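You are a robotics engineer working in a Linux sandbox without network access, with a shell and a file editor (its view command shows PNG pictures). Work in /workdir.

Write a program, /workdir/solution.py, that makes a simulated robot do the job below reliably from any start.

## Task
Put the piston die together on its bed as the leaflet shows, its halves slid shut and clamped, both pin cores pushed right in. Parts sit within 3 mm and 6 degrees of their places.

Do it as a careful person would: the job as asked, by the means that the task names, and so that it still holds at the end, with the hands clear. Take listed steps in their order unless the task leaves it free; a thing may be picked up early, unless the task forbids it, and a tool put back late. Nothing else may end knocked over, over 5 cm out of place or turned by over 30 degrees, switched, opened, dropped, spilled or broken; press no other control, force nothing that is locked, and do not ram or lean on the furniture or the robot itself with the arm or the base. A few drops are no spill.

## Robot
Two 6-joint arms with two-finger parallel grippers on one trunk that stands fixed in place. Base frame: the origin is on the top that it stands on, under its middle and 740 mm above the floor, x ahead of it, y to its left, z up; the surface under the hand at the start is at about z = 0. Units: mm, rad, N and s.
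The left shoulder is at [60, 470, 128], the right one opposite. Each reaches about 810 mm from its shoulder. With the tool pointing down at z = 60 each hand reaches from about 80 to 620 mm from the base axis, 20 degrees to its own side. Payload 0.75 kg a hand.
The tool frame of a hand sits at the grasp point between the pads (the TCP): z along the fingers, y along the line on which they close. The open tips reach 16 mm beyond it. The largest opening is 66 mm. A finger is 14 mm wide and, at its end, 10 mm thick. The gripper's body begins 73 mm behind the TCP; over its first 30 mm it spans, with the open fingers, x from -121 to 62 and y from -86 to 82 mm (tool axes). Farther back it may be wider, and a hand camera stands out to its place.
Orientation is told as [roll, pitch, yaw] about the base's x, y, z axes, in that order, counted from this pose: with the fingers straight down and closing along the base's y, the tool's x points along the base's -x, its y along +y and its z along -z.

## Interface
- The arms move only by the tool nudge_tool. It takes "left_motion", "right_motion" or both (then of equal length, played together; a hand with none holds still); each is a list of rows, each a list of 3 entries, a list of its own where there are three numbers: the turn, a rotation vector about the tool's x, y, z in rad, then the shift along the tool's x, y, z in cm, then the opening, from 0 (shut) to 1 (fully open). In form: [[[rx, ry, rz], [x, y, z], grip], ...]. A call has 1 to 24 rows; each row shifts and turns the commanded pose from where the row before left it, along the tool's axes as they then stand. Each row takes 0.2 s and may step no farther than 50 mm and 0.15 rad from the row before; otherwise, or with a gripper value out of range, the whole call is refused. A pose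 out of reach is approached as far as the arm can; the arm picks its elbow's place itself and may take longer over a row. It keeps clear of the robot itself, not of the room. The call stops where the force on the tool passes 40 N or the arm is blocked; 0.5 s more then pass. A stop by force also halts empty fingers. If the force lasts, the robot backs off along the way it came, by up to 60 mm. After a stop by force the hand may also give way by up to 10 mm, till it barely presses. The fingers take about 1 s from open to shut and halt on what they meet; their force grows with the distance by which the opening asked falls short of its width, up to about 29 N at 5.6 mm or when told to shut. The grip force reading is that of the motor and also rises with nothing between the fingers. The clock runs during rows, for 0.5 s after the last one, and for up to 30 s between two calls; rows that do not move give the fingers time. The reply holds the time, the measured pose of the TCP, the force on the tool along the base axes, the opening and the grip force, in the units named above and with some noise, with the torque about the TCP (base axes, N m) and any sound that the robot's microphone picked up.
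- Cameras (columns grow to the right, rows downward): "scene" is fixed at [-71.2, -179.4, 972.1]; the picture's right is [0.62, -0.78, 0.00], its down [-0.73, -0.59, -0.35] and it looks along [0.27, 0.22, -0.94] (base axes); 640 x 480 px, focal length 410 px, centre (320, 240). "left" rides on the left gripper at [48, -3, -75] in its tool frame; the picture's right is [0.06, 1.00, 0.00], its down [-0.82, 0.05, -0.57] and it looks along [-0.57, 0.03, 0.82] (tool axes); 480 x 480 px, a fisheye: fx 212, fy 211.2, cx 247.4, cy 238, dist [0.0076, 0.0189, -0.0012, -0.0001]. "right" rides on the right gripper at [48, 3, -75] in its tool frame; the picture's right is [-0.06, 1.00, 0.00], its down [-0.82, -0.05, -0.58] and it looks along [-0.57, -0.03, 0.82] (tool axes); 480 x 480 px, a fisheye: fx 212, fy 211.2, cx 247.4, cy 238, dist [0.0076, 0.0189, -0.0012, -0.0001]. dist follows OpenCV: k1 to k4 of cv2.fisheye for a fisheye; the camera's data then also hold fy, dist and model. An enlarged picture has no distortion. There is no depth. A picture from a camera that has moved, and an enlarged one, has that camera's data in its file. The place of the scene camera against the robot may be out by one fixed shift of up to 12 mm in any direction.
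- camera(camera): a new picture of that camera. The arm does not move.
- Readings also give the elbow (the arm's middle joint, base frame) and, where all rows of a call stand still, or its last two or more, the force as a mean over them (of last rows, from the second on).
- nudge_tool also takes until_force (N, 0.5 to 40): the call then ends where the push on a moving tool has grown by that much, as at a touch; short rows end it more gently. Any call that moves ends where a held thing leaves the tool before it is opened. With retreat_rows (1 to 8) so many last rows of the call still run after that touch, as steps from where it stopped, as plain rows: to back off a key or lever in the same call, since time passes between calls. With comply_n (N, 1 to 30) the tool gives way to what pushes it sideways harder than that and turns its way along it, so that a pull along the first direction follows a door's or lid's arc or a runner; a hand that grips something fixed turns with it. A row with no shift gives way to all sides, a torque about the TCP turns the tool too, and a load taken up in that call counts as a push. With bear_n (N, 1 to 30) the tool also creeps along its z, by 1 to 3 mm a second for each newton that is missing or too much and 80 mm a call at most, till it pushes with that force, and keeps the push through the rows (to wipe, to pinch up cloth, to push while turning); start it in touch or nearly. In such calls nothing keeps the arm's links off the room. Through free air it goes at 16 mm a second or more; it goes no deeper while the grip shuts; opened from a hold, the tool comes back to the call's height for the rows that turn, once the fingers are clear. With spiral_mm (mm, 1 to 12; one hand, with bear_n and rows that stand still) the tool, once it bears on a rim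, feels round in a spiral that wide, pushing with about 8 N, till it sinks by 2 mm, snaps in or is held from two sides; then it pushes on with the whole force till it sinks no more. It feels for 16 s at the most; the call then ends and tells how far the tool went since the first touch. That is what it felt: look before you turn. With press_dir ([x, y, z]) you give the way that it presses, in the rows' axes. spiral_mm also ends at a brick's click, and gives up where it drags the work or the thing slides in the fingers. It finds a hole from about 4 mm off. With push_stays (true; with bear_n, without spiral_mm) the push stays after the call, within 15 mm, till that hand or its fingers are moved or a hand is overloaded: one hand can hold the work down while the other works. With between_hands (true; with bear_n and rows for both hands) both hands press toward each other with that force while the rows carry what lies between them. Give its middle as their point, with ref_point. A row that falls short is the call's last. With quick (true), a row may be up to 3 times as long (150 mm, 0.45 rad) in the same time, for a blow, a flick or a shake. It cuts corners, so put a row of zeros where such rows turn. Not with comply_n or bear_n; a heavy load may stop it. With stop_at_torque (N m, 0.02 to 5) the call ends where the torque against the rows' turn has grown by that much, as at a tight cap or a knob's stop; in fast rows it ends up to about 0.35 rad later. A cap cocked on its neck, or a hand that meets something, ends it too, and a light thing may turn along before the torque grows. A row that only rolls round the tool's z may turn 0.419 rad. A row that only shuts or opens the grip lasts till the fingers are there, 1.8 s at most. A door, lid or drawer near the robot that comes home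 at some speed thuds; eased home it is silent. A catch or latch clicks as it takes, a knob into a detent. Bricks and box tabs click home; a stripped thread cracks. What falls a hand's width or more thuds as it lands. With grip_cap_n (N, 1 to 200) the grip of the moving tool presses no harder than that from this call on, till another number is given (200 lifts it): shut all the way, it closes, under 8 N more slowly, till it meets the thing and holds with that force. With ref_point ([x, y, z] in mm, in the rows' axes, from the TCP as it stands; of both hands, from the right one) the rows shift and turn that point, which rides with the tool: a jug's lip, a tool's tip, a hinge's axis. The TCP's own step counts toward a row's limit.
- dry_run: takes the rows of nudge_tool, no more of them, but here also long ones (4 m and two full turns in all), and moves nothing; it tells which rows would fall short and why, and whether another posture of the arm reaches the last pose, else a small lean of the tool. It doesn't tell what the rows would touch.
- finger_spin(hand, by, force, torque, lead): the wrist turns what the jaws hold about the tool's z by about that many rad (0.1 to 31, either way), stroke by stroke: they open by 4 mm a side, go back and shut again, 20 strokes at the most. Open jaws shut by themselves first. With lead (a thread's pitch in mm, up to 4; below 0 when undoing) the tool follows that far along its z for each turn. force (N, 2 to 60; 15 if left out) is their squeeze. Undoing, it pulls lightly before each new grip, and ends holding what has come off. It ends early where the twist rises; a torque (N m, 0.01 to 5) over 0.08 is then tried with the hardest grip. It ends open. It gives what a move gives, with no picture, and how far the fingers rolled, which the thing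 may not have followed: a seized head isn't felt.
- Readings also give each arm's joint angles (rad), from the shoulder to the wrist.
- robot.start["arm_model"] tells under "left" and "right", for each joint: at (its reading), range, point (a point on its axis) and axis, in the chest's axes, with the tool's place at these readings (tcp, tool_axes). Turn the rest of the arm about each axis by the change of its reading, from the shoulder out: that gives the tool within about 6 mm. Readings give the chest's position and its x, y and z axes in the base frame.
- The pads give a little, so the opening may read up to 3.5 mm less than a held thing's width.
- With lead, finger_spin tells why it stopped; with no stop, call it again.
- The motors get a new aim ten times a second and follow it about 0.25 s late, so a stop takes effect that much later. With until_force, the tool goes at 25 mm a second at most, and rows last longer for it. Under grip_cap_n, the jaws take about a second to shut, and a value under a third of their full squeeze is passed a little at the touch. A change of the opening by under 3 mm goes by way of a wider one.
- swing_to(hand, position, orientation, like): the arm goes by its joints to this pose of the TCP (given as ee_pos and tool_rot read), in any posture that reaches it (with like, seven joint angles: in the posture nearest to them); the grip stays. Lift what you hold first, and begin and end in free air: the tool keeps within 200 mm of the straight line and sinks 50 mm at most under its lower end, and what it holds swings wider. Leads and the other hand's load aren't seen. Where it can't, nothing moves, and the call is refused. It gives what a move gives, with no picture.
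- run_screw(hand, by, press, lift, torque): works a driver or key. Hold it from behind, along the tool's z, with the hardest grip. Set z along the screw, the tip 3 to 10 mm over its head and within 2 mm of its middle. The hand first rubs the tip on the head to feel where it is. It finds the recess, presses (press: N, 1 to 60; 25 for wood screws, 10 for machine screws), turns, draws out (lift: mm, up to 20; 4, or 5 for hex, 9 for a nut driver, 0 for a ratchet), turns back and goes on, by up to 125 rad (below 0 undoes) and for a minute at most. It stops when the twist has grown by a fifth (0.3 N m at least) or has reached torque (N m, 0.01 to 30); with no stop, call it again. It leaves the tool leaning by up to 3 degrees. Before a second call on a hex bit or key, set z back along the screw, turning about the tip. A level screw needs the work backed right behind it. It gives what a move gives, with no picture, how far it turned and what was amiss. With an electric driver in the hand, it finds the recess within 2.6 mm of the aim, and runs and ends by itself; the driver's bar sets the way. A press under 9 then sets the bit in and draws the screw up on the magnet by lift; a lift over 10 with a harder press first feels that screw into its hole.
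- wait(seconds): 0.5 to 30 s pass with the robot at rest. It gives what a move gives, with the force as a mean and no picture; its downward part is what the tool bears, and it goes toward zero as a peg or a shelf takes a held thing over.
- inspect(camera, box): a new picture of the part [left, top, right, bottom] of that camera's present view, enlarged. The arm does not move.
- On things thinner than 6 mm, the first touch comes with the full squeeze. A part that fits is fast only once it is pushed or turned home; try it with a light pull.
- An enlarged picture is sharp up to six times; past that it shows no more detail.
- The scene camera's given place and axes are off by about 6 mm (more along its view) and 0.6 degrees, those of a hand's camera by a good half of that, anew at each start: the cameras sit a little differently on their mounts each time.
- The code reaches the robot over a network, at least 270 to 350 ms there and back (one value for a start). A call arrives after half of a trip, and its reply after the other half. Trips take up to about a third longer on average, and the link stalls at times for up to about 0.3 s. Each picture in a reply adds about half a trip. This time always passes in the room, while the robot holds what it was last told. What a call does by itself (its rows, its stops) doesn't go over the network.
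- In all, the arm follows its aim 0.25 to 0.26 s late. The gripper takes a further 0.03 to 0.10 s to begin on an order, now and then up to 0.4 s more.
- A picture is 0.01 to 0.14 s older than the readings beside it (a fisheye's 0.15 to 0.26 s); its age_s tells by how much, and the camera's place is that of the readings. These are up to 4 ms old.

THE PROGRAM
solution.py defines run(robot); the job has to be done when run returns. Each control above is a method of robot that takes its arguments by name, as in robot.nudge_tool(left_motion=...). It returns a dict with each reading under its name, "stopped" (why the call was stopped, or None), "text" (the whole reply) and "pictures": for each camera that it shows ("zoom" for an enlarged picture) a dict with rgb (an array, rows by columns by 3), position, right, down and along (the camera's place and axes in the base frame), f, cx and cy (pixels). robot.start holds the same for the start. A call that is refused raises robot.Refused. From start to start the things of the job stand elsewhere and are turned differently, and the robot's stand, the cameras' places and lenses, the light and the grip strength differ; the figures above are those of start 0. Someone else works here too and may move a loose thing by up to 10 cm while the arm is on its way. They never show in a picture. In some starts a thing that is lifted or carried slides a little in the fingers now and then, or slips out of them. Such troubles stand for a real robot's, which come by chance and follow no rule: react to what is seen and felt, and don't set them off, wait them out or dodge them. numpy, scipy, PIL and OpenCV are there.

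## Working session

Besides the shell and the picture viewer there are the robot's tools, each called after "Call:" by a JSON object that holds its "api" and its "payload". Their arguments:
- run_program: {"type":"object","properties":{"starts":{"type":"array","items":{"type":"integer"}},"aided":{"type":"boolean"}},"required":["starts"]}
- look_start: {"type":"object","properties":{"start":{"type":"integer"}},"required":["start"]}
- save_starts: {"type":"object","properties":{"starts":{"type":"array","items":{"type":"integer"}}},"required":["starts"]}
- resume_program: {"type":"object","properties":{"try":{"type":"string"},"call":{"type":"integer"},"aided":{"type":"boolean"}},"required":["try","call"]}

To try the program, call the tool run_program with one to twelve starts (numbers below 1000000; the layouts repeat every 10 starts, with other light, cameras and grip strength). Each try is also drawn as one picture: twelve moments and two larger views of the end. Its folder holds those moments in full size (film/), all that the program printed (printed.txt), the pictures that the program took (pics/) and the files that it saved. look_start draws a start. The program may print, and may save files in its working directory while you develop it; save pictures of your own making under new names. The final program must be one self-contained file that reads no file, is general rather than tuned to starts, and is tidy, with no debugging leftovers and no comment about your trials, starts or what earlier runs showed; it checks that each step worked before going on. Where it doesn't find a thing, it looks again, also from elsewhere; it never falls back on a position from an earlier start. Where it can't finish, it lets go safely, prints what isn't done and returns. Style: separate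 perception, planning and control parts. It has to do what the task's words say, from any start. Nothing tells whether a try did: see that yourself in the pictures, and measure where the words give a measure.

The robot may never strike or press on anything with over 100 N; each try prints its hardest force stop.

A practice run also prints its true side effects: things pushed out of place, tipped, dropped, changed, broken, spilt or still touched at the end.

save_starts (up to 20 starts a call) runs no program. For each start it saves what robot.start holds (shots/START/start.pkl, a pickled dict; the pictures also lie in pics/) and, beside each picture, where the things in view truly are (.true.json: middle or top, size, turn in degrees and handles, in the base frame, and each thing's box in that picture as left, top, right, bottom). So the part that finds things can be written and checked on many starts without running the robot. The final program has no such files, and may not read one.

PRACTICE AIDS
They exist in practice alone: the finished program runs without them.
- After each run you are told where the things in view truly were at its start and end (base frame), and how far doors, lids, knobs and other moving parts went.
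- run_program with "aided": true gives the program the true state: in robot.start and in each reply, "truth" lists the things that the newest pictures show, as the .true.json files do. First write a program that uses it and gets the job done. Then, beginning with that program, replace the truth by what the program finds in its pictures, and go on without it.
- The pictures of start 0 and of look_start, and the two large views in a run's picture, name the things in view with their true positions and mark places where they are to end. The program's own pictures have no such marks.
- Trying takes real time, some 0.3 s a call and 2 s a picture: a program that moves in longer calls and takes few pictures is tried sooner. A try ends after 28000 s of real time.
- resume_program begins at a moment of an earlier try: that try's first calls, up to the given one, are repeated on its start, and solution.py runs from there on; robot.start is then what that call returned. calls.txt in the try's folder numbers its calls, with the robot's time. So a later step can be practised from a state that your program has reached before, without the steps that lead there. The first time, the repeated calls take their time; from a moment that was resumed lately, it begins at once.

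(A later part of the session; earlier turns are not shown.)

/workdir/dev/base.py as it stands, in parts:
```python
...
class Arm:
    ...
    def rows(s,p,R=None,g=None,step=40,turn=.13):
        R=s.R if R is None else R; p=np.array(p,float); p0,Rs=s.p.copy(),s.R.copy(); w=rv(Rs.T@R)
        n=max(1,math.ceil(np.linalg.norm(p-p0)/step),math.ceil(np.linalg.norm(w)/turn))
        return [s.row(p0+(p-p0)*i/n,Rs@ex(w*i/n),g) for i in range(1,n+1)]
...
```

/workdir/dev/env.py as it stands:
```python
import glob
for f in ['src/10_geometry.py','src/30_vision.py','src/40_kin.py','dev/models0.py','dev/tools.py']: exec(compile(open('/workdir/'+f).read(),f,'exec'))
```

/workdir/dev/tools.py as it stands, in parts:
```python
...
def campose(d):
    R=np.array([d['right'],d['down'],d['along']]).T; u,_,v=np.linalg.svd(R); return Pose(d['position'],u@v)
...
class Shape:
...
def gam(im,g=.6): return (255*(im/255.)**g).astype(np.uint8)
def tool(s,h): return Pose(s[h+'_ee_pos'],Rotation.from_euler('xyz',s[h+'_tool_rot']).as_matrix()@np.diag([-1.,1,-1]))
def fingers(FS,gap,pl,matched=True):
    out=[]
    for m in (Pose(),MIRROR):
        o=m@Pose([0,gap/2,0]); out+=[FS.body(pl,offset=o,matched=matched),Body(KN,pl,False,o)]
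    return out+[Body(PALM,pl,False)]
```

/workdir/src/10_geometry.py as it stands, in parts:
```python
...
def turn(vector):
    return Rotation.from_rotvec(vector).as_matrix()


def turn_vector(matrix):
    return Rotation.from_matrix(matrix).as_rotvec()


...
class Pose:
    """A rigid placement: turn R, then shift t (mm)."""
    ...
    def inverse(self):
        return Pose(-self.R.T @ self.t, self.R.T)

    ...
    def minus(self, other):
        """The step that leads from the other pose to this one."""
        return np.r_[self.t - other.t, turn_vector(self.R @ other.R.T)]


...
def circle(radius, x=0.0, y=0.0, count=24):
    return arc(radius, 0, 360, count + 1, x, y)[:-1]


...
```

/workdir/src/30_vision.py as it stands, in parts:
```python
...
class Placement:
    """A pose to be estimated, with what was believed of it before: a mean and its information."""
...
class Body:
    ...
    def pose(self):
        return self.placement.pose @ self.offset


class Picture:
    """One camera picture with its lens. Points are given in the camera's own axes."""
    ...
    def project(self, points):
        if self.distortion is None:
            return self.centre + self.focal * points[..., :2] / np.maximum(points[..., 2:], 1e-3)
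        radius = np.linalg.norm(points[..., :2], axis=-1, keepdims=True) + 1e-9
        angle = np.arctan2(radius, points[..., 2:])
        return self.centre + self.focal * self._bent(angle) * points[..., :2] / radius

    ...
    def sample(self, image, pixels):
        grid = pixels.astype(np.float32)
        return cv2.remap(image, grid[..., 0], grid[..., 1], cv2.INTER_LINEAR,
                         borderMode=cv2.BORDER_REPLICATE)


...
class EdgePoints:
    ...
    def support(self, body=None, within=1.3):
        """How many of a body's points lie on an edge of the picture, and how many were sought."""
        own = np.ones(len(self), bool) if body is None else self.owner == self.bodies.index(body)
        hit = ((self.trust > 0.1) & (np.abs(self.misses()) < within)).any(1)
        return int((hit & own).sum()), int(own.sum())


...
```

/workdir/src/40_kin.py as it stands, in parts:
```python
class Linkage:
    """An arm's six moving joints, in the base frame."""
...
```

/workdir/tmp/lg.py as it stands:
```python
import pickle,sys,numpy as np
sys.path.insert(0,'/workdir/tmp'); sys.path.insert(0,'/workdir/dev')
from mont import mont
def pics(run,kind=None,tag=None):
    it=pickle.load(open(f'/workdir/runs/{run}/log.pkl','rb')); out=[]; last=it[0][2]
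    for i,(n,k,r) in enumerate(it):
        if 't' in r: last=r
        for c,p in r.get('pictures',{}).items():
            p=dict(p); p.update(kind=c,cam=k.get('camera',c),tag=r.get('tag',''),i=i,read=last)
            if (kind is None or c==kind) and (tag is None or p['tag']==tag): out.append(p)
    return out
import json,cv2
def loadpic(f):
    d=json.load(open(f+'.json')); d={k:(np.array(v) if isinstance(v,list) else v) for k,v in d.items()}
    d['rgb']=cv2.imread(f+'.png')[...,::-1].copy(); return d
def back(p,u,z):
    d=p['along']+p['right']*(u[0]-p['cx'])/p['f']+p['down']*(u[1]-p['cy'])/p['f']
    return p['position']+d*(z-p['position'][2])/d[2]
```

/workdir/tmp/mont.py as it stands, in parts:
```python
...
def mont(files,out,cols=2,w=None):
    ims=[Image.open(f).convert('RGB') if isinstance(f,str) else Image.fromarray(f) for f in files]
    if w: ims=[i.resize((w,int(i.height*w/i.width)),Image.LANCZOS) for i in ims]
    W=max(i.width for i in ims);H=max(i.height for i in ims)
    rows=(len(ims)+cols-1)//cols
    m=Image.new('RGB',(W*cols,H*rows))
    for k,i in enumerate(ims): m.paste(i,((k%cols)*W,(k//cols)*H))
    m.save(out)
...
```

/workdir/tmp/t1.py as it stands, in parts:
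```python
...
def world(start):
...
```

View /workdir/tmp/a.png

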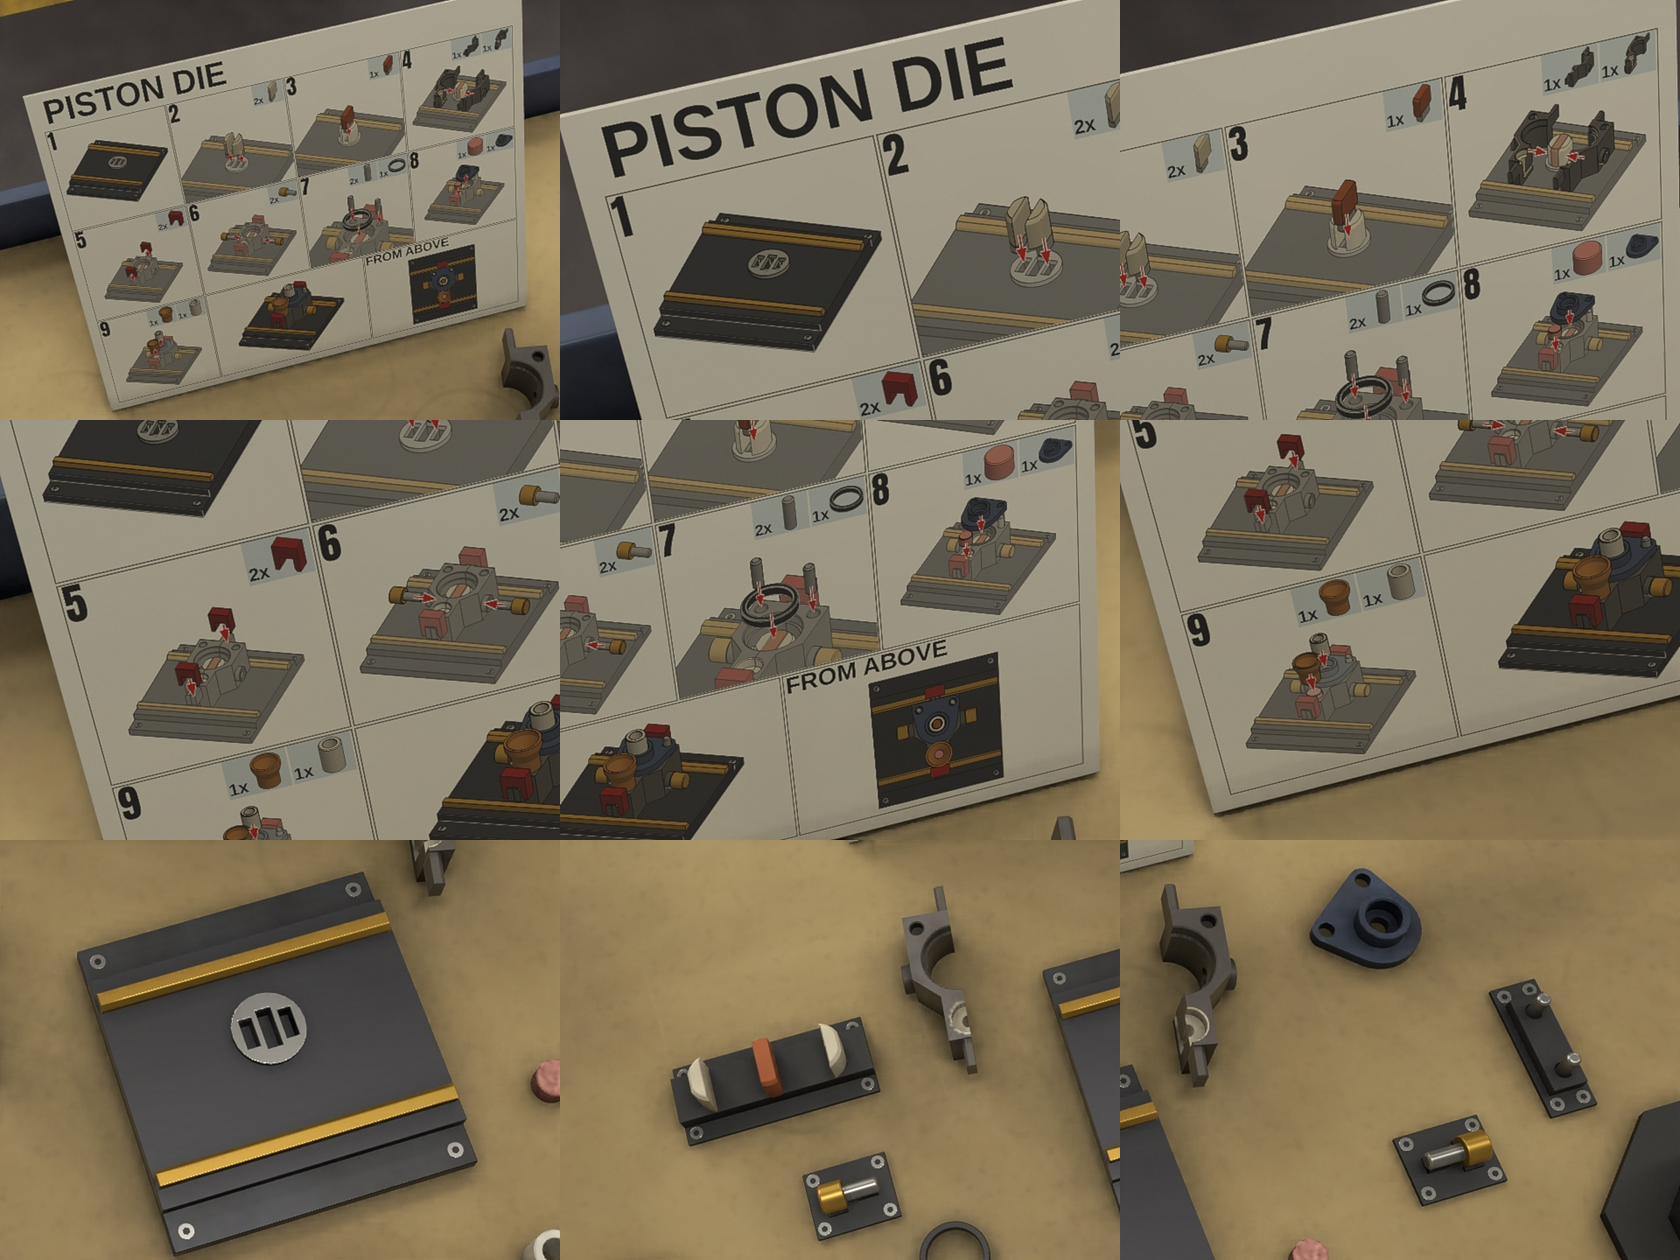

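```bash
cd /workdir; python - <<'E'
exec(open('dev/env.py').read())
import json
mont([f'shots/{i}/pics/000_scene.png' for i in range(10,20)]+[f'shots/{i}/pics/000_scene.png' for i in (1,2)],'tmp/a.png',4,440)
for i in range(10):
    T=json.load(open(f'shots/{i}/pics/000_scene.true.json'))['things']
    print(i,T[2]['centre'][1]-320,' '.join(f"{t['name'].split()[0][:4]}({t['centre'][0]:.0f},{t['centre'][1]:.0f},{t['yaw']:.0f})" for t in T if t['name'].split()[0] in('left','right','die','ring','crown','feeder','foam','pouring')))
E
```

```text
0 50.0 left(235,186,-103) die(69,140,-73) righ(268,-101,-106) die(108,283,-94) ring(32,334,-81) crow(368,-226,-96) feed(9,-105,-66) foam(8,-162,-98) pour(41,-274,-121)
1 0.0 left(304,185,-96) die(52,81,-101) righ(333,-164,-102) die(-8,141,-90) ring(103,224,-122) crow(355,-307,-54) feed(26,-114,-111) foam(130,-162,-69) pour(14,-309,-88)
2 50.0 left(237,210,-60) die(85,176,-121) righ(295,-109,-82) die(132,187,-113) ring(27,300,-85) crow(336,-219,-74) feed(37,-109,-129) foam(1,-161,-112) pour(0,-291,-122)
3 50.0 left(300,192,-117) die(183,204,-98) righ(219,-113,-57) die(1,219,-116) ring(121,260,-54) crow(340,-249,-66) feed(49,-140,-63) foam(99,-180,-80) pour(92,-257,-66)
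4 50.0 left(184,198,-86) die(132,258,-57) righ(240,-150,-82) die(71,179,-84) ring(45,342,-74) crow(346,-245,-113) feed(78,-85,-119) foam(64,-156,-86) pour(17,-271,-117)
5 0.0 left(334,167,-106) die(123,200,-56) righ(205,-201,-97) die(129,146,-63) ring(20,279,-76) crow(340,-246,-91) feed(45,-88,-59) foam(37,-261,-91) pour(95,-292,-86)
6 50.0 left(169,210,-117) die(81,109,-116) righ(193,-116,-51) die(12,235,-93) ring(67,321,-58) crow(357,-198,-107) feed(57,-68,-106) foam(59,-183,-72) pour(96,-291,-110)
7 -50.0 left(324,135,-102) die(34,119,-114) righ(338,-133,-129) die(142,152,-88) ring(44,246,-100) crow(358,-320,-61) feed(-13,-93,-66) foam(140,-176,-122) pour(12,-313,-96)
8 -50.0 left(294,112,-114) die(153,97,-103) righ(307,-226,-85) die(66,196,-78) ring(54,287,-64) crow(268,-312,-89) feed(116,-161,-113) foam(-1,-204,-109) pour(159,-253,-99)
9 0.0 left(181,186,-81) die(11,130,-71) righ(211,-169,-81) die(89,276,-67) ring(14,276,-119) crow(316,-291,-115) feed(70,-37,-101) foam(75,-228,-90) pour(11,-238,-77)
```

View /workdir/tmp/a.png

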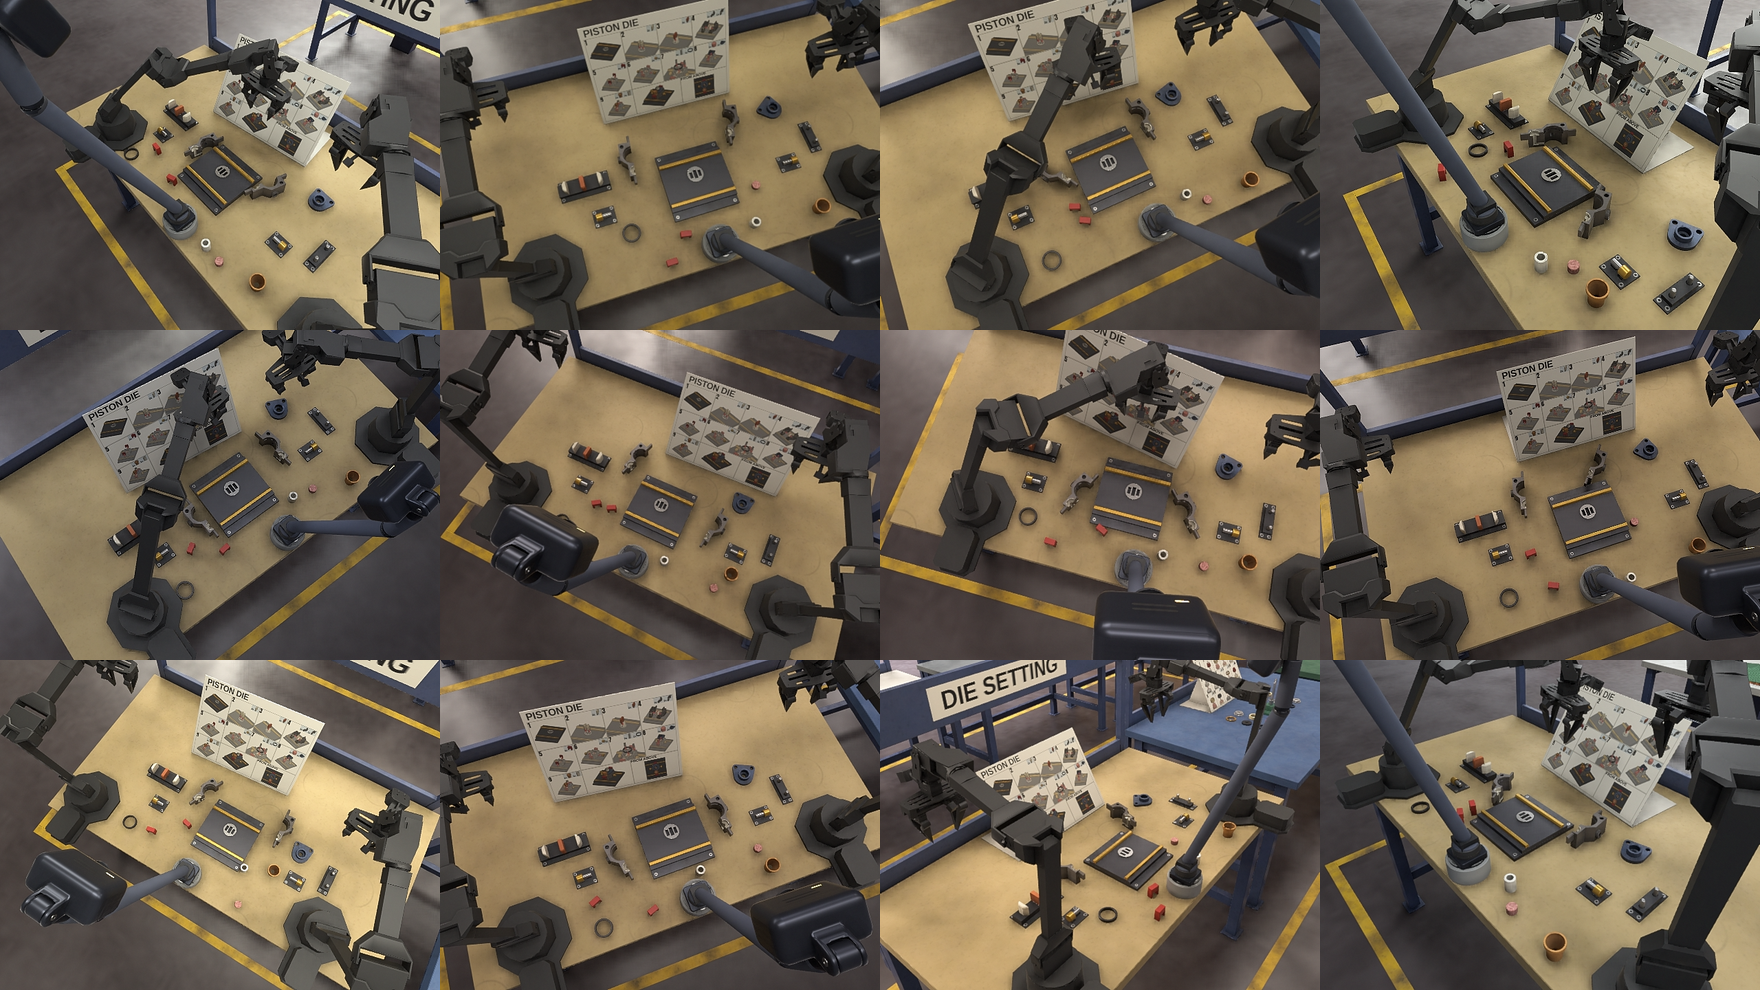

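```bash
cd /workdir; python - <<'E'
exec(open('dev/env.py').read())
import json
from lg import back
ims=[]
for i in range(20):
    d=loadpic(f'shots/{i}/pics/000_scene'); print(i,d['position'],d['f'])
for i in (11,13,15,17,18,19):
    d=loadpic(f'shots/{i}/pics/000_scene'); cam=campose(d); P=Picture(d)
    xs=np.arange(650,-150,-1.5); ys=np.arange(450,-450,-1.5)
    G=np.stack([*np.meshgrid(xs,ys,indexing='ij'),np.zeros((len(xs),len(ys)))],-1)
    u=P.project(cam.inverse(G)); im=np.ascontiguousarray(P.sample(d['rgb'],u))
    for x in range(0,601,100): cv2.line(im,(0,int((650-x)/1.5)),(600,int((650-x)/1.5)),(0,255,0),1)
    for y in range(-400,401,100): cv2.line(im,(int((450-y)/1.5),0),(int((450-y)/1.5),600),(0,255,0),1)
    ims.append(im)
mont(ims,'tmp/a.png',3)
E
```

```text
0 [ -71.2 -179.4  972.1] 410.0
1 [-428.6  893.9  906.3] 659.4
2 [-280.2 -549.9  607.2] 524.9
3 [-198.  -623.8  600.1] 601.7
4 [ -24.1  180.7 1036.5] 533.0
5 [ -478.6 -1031.9  1240.4] 659.4
6 [-172.6  431.2 1308.3] 659.4
7 [-242.6  457.3  890.2] 535.0
8 [ -80.5  116.4 1079.3] 485.2
9 [-106.8  216.8  978.4] 529.7
10 [-176.  -390.1  832. ] 442.8
11 [-104.7  201.7 1043.2] 532.5
12 [ -65.8  190.9 1006.9] 521.2
13 [-222.4 -544.2  688.8] 592.9
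14 [-153.   355.9 1336. ] 659.4
15 [-155.1 -158.6 1036. ] 471.1
16 [-100.7   54.9 1021.6] 532.4
17 [-136.   201.9 1055.7] 533.3
18 [ -75.3 -181.6 1071.6] 433.0
19 [ -85.2  156.6 1057.4] 526.6
```

View /workdir/tmp/a.png

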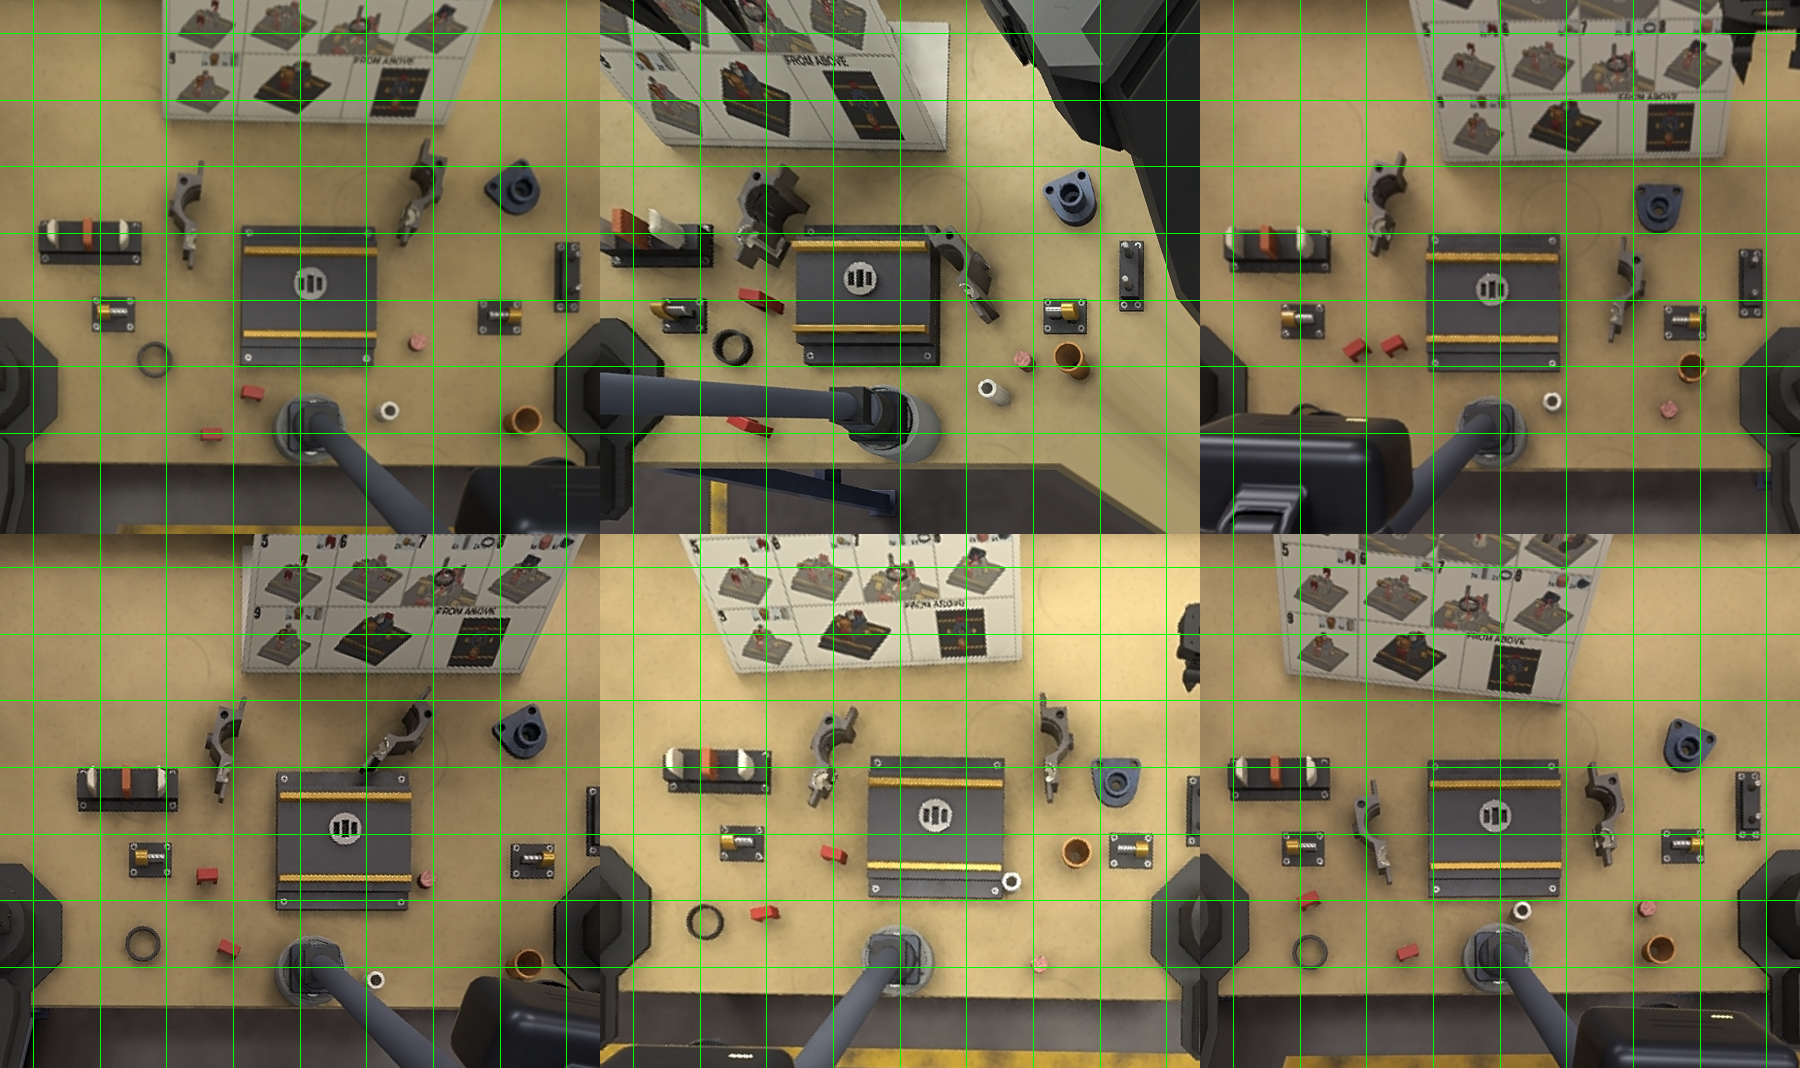

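```bash
cd /workdir
python - <<'E'
exec(open('dev/env.py').read())
ims=[]
for i in (13,1,2,10):
    d=loadpic(f'shots/{i}/pics/000_scene'); cam=campose(d); P=Picture(d); im=np.ascontiguousarray(d['rgb'])
    def ring(c,r,col=(0,255,0)):
        for u in P.project(cam.inverse(np.c_[circle(r,c[0],c[1],24),np.full(24,c[2])])): cv2.circle(im,tuple(int(v) for v in u),0,col,-1)
    ring((0,0,0),50); ring((0,0,30),50); ring((-5,0,70),35)
    for z in (150,300,450,600): ring((-0.29*z,0,z),20,(255,0,255))
    for s in (-1,1):
        ring((60,470*s,0),105); ring((60,470*s,20),105); ring((60,470*s,80),65,(255,255,0)); ring((60,470*s,150),60,(255,255,0))
    ims.append(cv2.resize(im,None,fx=1.4,fy=1.4))
mont(ims,'tmp/a.png',2)
E
```

```text
(no output)
```

View /workdir/tmp/a.png

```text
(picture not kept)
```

```bash
cd /workdir; python - <<'E'
exec(open('dev/env.py').read())
Z=pics('005_start9','zoom')
print(len(Z),[ (i,z['tag']) for i,z in enumerate(Z)])
mont([gam(Z[i]['rgb'],.7) for i in range(min(len(Z),20))],'tmp/b.png',5,380)
E
```

```text
37 [(0, 'bed'), (1, 'bed'), (2, 'bed'), (3, 'bed'), (4, 'lhalf'), (5, 'lhalf'), (6, 'lhalf'), (7, 'lhalf'), (8, 'lhalf'), (9, 'lhalf'), (10, 'lpin'), (11, 'lpin'), (12, 'cores'), (13, 'cores'), (14, 'cores'), (15, 'clamp'), (16, 'clamp'), (17, 'clamp'), (18, 'ring'), (19, 'rhalf'), (20, 'rhalf'), (21, 'rhalf'), (22, 'rhalf'), (23, 'rhalf'), (24, 'rhalf'), (25, 'crown'), (26, 'crown'), (27, 'dowels'), (28, 'dowels'), (29, 'foam'), (30, 'cup'), (31, 'sleeve'), (32, 'fingers'), (33, 'fingers'), (34, 'fingers'), (35, 'fingers'), (36, 'fingers')]
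```

View /workdir/tmp/b.png

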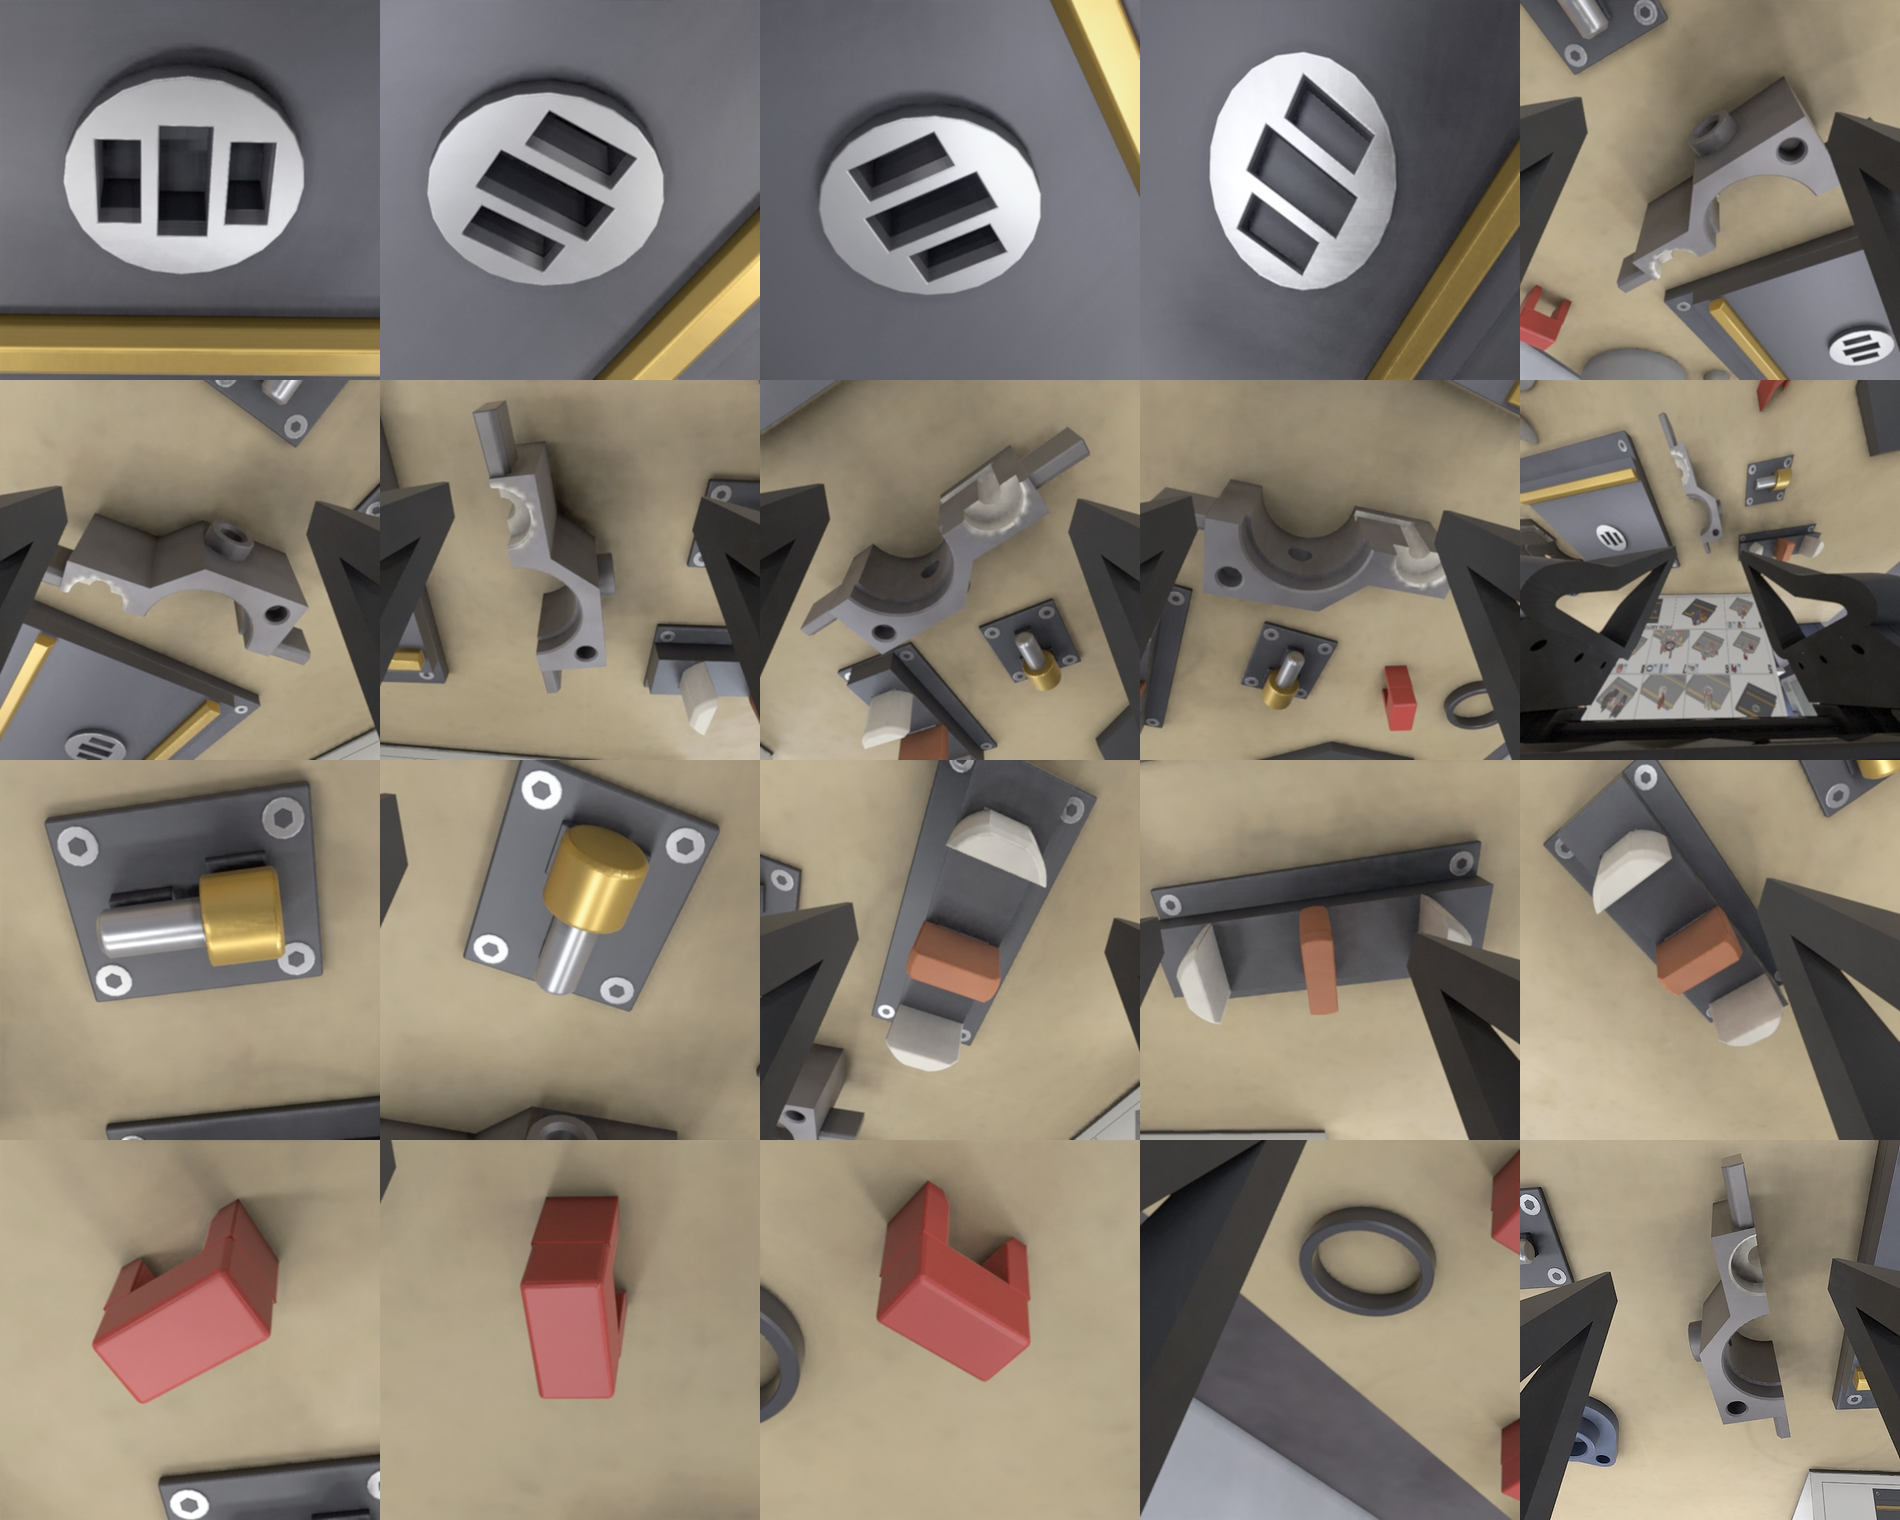

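```bash
cd /workdir; cat > tmp/t7.py <<'E'
exec(open('tmp/t1.py').read().split("if __name__")[0])
run='005_start9'; st=pickle.load(open(f'runs/{run}/log.pkl','rb'))[0][2]
B=world(9); 
for b in B.values(): b.placement.information=None
FS=Shape(finger); out={}
for h in ('left','right'):
    L=Linkage(st,h); mount=tool(st,h).inverse@campose(st['pictures'][h]); prev=np.zeros(6); rows=[]
    for p in pics(run,h):
        if p['i']==0: continue
        pc=Picture(p); rd=campose(p); T=rd@mount.inverse; q=L.inverse(T,np.array(p['read'][h+'_joint angles'])[L.moving])
        best=None
        for guess in (T@Pose(prev[:3],turn(prev[3:]))@mount,rd):
            cam=Placement(guess,[8,8,8,4,4,4]); bodies=list(B.values())+fingers(FS,p['read'][h+'_finger_gap'],Placement(guess@mount.inverse),False)
            aim(pc,cam,bodies,35); ps=fit([(pc,cam,bodies)],(16,10,6,3))[0]; s=ps.support()
            if best is None or s[0]/s[1]>best[0]: best=(s[0]/s[1],s,cam)
            if best[0]>.7: break
        f,s,cam=best; E=T.inverse@cam.pose@mount.inverse; e=np.r_[E.t,turn_vector(E.R)]
        print(h,p['tag'],s,T.t,'yaw %.0f'%(T@Pose(R=np.diag([-1,1,-1]))).yaw,'tool-frame err',e[:3],np.degrees(e[3:]),'world',(cam.pose@mount.inverse).minus(T)[:3],np.degrees((cam.pose@mount.inverse).minus(T)[3:]))
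        if f>.6: prev=e; rows.append((q,cam.pose@mount.inverse))
    out[h]=[(q,T.t,T.R) for q,T in rows]
pickle.dump(out,open('tmp/err9.pkl','wb'))
E
python tmp/t7.py
```

```text
left bed (610, 791) [163.54  -2.94  78.64] yaw -0 tool-frame err [-7.17  2.71  2.48] [-0.32  0.27  1.07] world [ 7.17  2.73 -2.44] [ 0.32  0.29 -1.06]
left bed (525, 744) [186.44  42.26  79.13] yaw -60 tool-frame err [-5.87  2.88  2.95] [0.42 0.14 1.  ] world [ 5.44 -3.59 -2.98] [-0.09  0.45 -0.99]
left bed (559, 796) [236.25  47.08  86.9 ] yaw -120 tool-frame err [-5.12  1.46  2.67] [ 0.39 -0.42  0.98] world [-1.27 -5.18 -2.66] [-0.16  0.55 -0.98]
left bed (471, 682) [242.55 -40.15 118.39] yaw -60 tool-frame err [-4.79  2.76  2.93] [ 0.23 -0.06  1.1 ] world [ 4.8  -2.78 -2.89] [-0.16  0.16 -1.1 ]
left lhalf (587, 769) [204.53 229.41  96.11] yaw -120 tool-frame err [-5.5   0.86  3.39] [-0.   -0.28  1.1 ] world [-2.02 -5.2  -3.38] [-0.25  0.14 -1.1 ]
left lhalf (695, 909) [154.85 226.68  97.85] yaw -60 tool-frame err [-5.53  2.21  3.62] [0.11 0.11 0.94] world [ 4.68 -3.71 -3.59] [ 0.04  0.15 -0.94]
left lhalf (428, 588) [130.1  186.99  97.6 ] yaw -0 tool-frame err [-7.07  2.57  3.71] [-0.48  0.37  1.06] world [ 7.08  2.55 -3.7 ] [ 0.49  0.36 -1.06]
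left lhalf (566, 807) [155.76 142.47  98.55] yaw 60 tool-frame err [-8.02  1.72  2.96] [-0.61  0.14  0.99] world [ 2.54  7.78 -2.99] [ 0.19  0.6  -0.99]
left lhalf (449, 609) [200.11 145.83  98.78] yaw 109 tool-frame err [-7.73  2.17  2.32] [-0.11 -0.12  1.01] world [-4.59  6.58 -2.36] [ 0.07  0.13 -1.01]
left lhalf (528, 738) [231.47 183.37 127.72] yaw -11 tool-frame err [-5.97  2.43  3.2 ] [-0.26  0.09  1.09] world [ 6.28  1.27 -3.28] [ 0.26  0.03 -1.09]
left lpin (377, 464) [139.81 297.48  95.83] yaw -10 tool-frame err [-7.02  1.97  3.2 ] [-0.34  0.66  0.92] world [ 7.24  0.63 -3.26] [ 0.44  0.58 -0.93]
left lpin (519, 733) [170.63 336.16  95.63] yaw -70 tool-frame err [-6.02  2.25  4.03] [0.33 0.04 1.  ] world [ 4.16 -4.96 -3.95] [-0.08  0.3  -1.01]
left cores (430, 510) [275.65 354.47  98.76] yaw -71 tool-frame err [-6.12  2.43  4.56] [ 0.35 -0.03  0.92] world [ 4.27 -5.03 -4.54] [-0.16  0.3  -0.93]
left cores (389, 500) [248.57 311.92  98.93] yaw -11 tool-frame err [-6.43  1.73  3.62] [-0.21  0.07  1.18] world [ 6.61  0.46 -3.69] [ 0.2   0.01 -1.18]
left cores (324, 380) [266.34 267.56  98.8 ] yaw 49 tool-frame err [-7.23  2.24  3.71] [-0.28  0.24  1.29] world [ 2.95  6.89 -3.84] [-0.01  0.35 -1.29]
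left clamp (449, 521) [ 59.24 300.6   95.63] yaw -10 tool-frame err [-7.15  2.06  2.76] [-0.46  0.66  0.87] world [ 7.42  0.71 -2.74] [ 0.57  0.56 -0.87]
left clamp (431, 587) [ 90.29 341.47  94.95] yaw -70 tool-frame err [-5.95  2.19  3.48] [0.31 0.19 0.86] world [ 4.08 -4.94 -3.35] [ 0.08  0.34 -0.87]
left clamp (421, 541) [129.54 343.4   92.71] yaw -120 tool-frame err [-5.94  1.53  3.69] [ 0.38 -0.3   0.93] world [-1.68 -5.93 -3.64] [-0.07  0.47 -0.93]
left ring (405, 511) [116.33 341.62  95.7 ] yaw -120 tool-frame err [-5.84  1.7   3.15] [ 0.52 -0.27  0.98] world [-1.48 -5.96 -3.04] [ 0.03  0.57 -1.  ]
right rhalf (484, 587) [ 159.63 -166.77   98.24] yaw 0 tool-frame err [-1.66 -5.02 -2.39] [ 1.37 -0.86  1.49] world [ 1.66 -5.01  2.41] [-1.36 -0.86 -1.5 ]
right rhalf (594, 683) [ 183.79 -213.05   93.92] yaw 60 tool-frame err [ 2.04 -6.01 -3.18] [1.53 0.74 1.29] world [ 4.16 -4.73  3.26] [-1.4  -0.97 -1.28]
right rhalf (645, 812) [ 236.13 -216.95   96.7 ] yaw 120 tool-frame err [ 3.94 -2.85 -2.87] [0.23 1.61 1.32] world [ 4.43 -1.95  2.91] [-1.27 -1.02 -1.32]
right rhalf (625, 799) [ 188.07 -123.29   96.37] yaw -60 tool-frame err [-1.67 -2.68 -2.05] [-0.25 -1.4   1.45] world [-1.49 -2.79  2.05] [-1.07 -0.93 -1.45]
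right rhalf (589, 751) [ 236.89 -125.86   96.54] yaw -112 tool-frame err [-0.45 -1.24 -2.6 ] [-1.59 -0.48  1.59] world [-1.32  0.06  2.59] [-1.04 -1.3  -1.59]
right rhalf (579, 674) [ 262.26 -168.83  124.13] yaw 7 tool-frame err [ 0.59 -4.65 -3.  ] [ 1.65 -0.72  1.53] world [ 0.02 -4.66  3.04] [-1.55 -0.94 -1.51]
right crown (467, 548) [ 280.26 -284.56   88.7 ] yaw 7 tool-frame err [ 0.8  -5.3  -3.02] [ 1.57 -0.04  1.21] world [-0.09 -5.35  3.04] [-1.57 -0.24 -1.19]
right crown (358, 438) [ 317.18 -333.23   89.74] yaw 77 tool-frame err [ 2.67 -2.76 -4.34] [0.97 1.52 1.14] world [ 2.15 -3.23  4.31] [-1.71 -0.61 -1.12]
right dowels (313, 364) [ 247.38 -434.27   92.  ] yaw 77 tool-frame err [ 2.99 -2.79 -4.17] [0.49 1.61 1.3 ] world [ 2.1  -3.57  4.12] [-1.68 -0.11 -1.3 ]
right dowels (289, 341) [ 207.82 -388.08   93.88] yaw 7 tool-frame err [-0.22 -5.85 -3.97] [1.73 0.39 1.32] world [ 0.99 -5.8   3.92] [-1.77  0.18 -1.31]
right foam (524, 626) [  83.82 -304.47   93.09] yaw 87 tool-frame err [ 3.22 -7.02 -3.27] [1.48 1.14 1.42] world [ 6.84 -3.58  3.28] [-1.21 -1.41 -1.42]
right cup (355, 456) [  31.15 -317.89   94.78] yaw 97 tool-frame err [ 3.04 -7.79 -2.89] [1.6  0.93 1.53] world [ 8.09 -2.03  2.94] [-0.7  -1.7  -1.54]
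right sleeve (548, 679) [  63.22 -115.15   93.28] yaw 97 tool-frame err [ 3.66 -5.69 -2.09] [1.41 1.12 1.49] world [ 6.09 -2.9   2.14] [-0.92 -1.54 -1.49]
right fingers (486, 576) [ 206.07 -206.83  144.41] yaw 8 tool-frame err [-1.26 -4.88 -2.64] [ 1.7  -0.34  1.6 ] world [ 1.91 -4.63  2.68] [-1.65 -0.59 -1.59]
right fingers (478, 583) [ 206.19 -206.83  144.91] yaw 8 tool-frame err [-0.53 -5.03 -3.2 ] [ 1.65 -0.71  1.69] world [ 1.2  -4.88  3.25] [-1.56 -0.94 -1.67]
right fingers (485, 576) [ 206.24 -206.58  145.55] yaw 8 tool-frame err [-1.12 -5.03 -3.05] [ 1.67 -0.49  1.64] world [ 1.79 -4.8   3.09] [-1.6  -0.72 -1.62]
right fingers (516, 616) [ 206.39 -206.45  145.88] yaw 8 tool-frame err [-0.89 -4.9  -3.05] [ 1.69 -0.55  1.63] world [ 1.54 -4.71  3.09] [-1.61 -0.78 -1.62]
right fingers (523, 639) [ 206.43 -206.38  146.11] yaw 8 tool-frame err [-0.81 -4.92 -3.02] [ 1.7  -0.57  1.63] world [ 1.46 -4.75  3.06] [-1.62 -0.8  -1.62]
```

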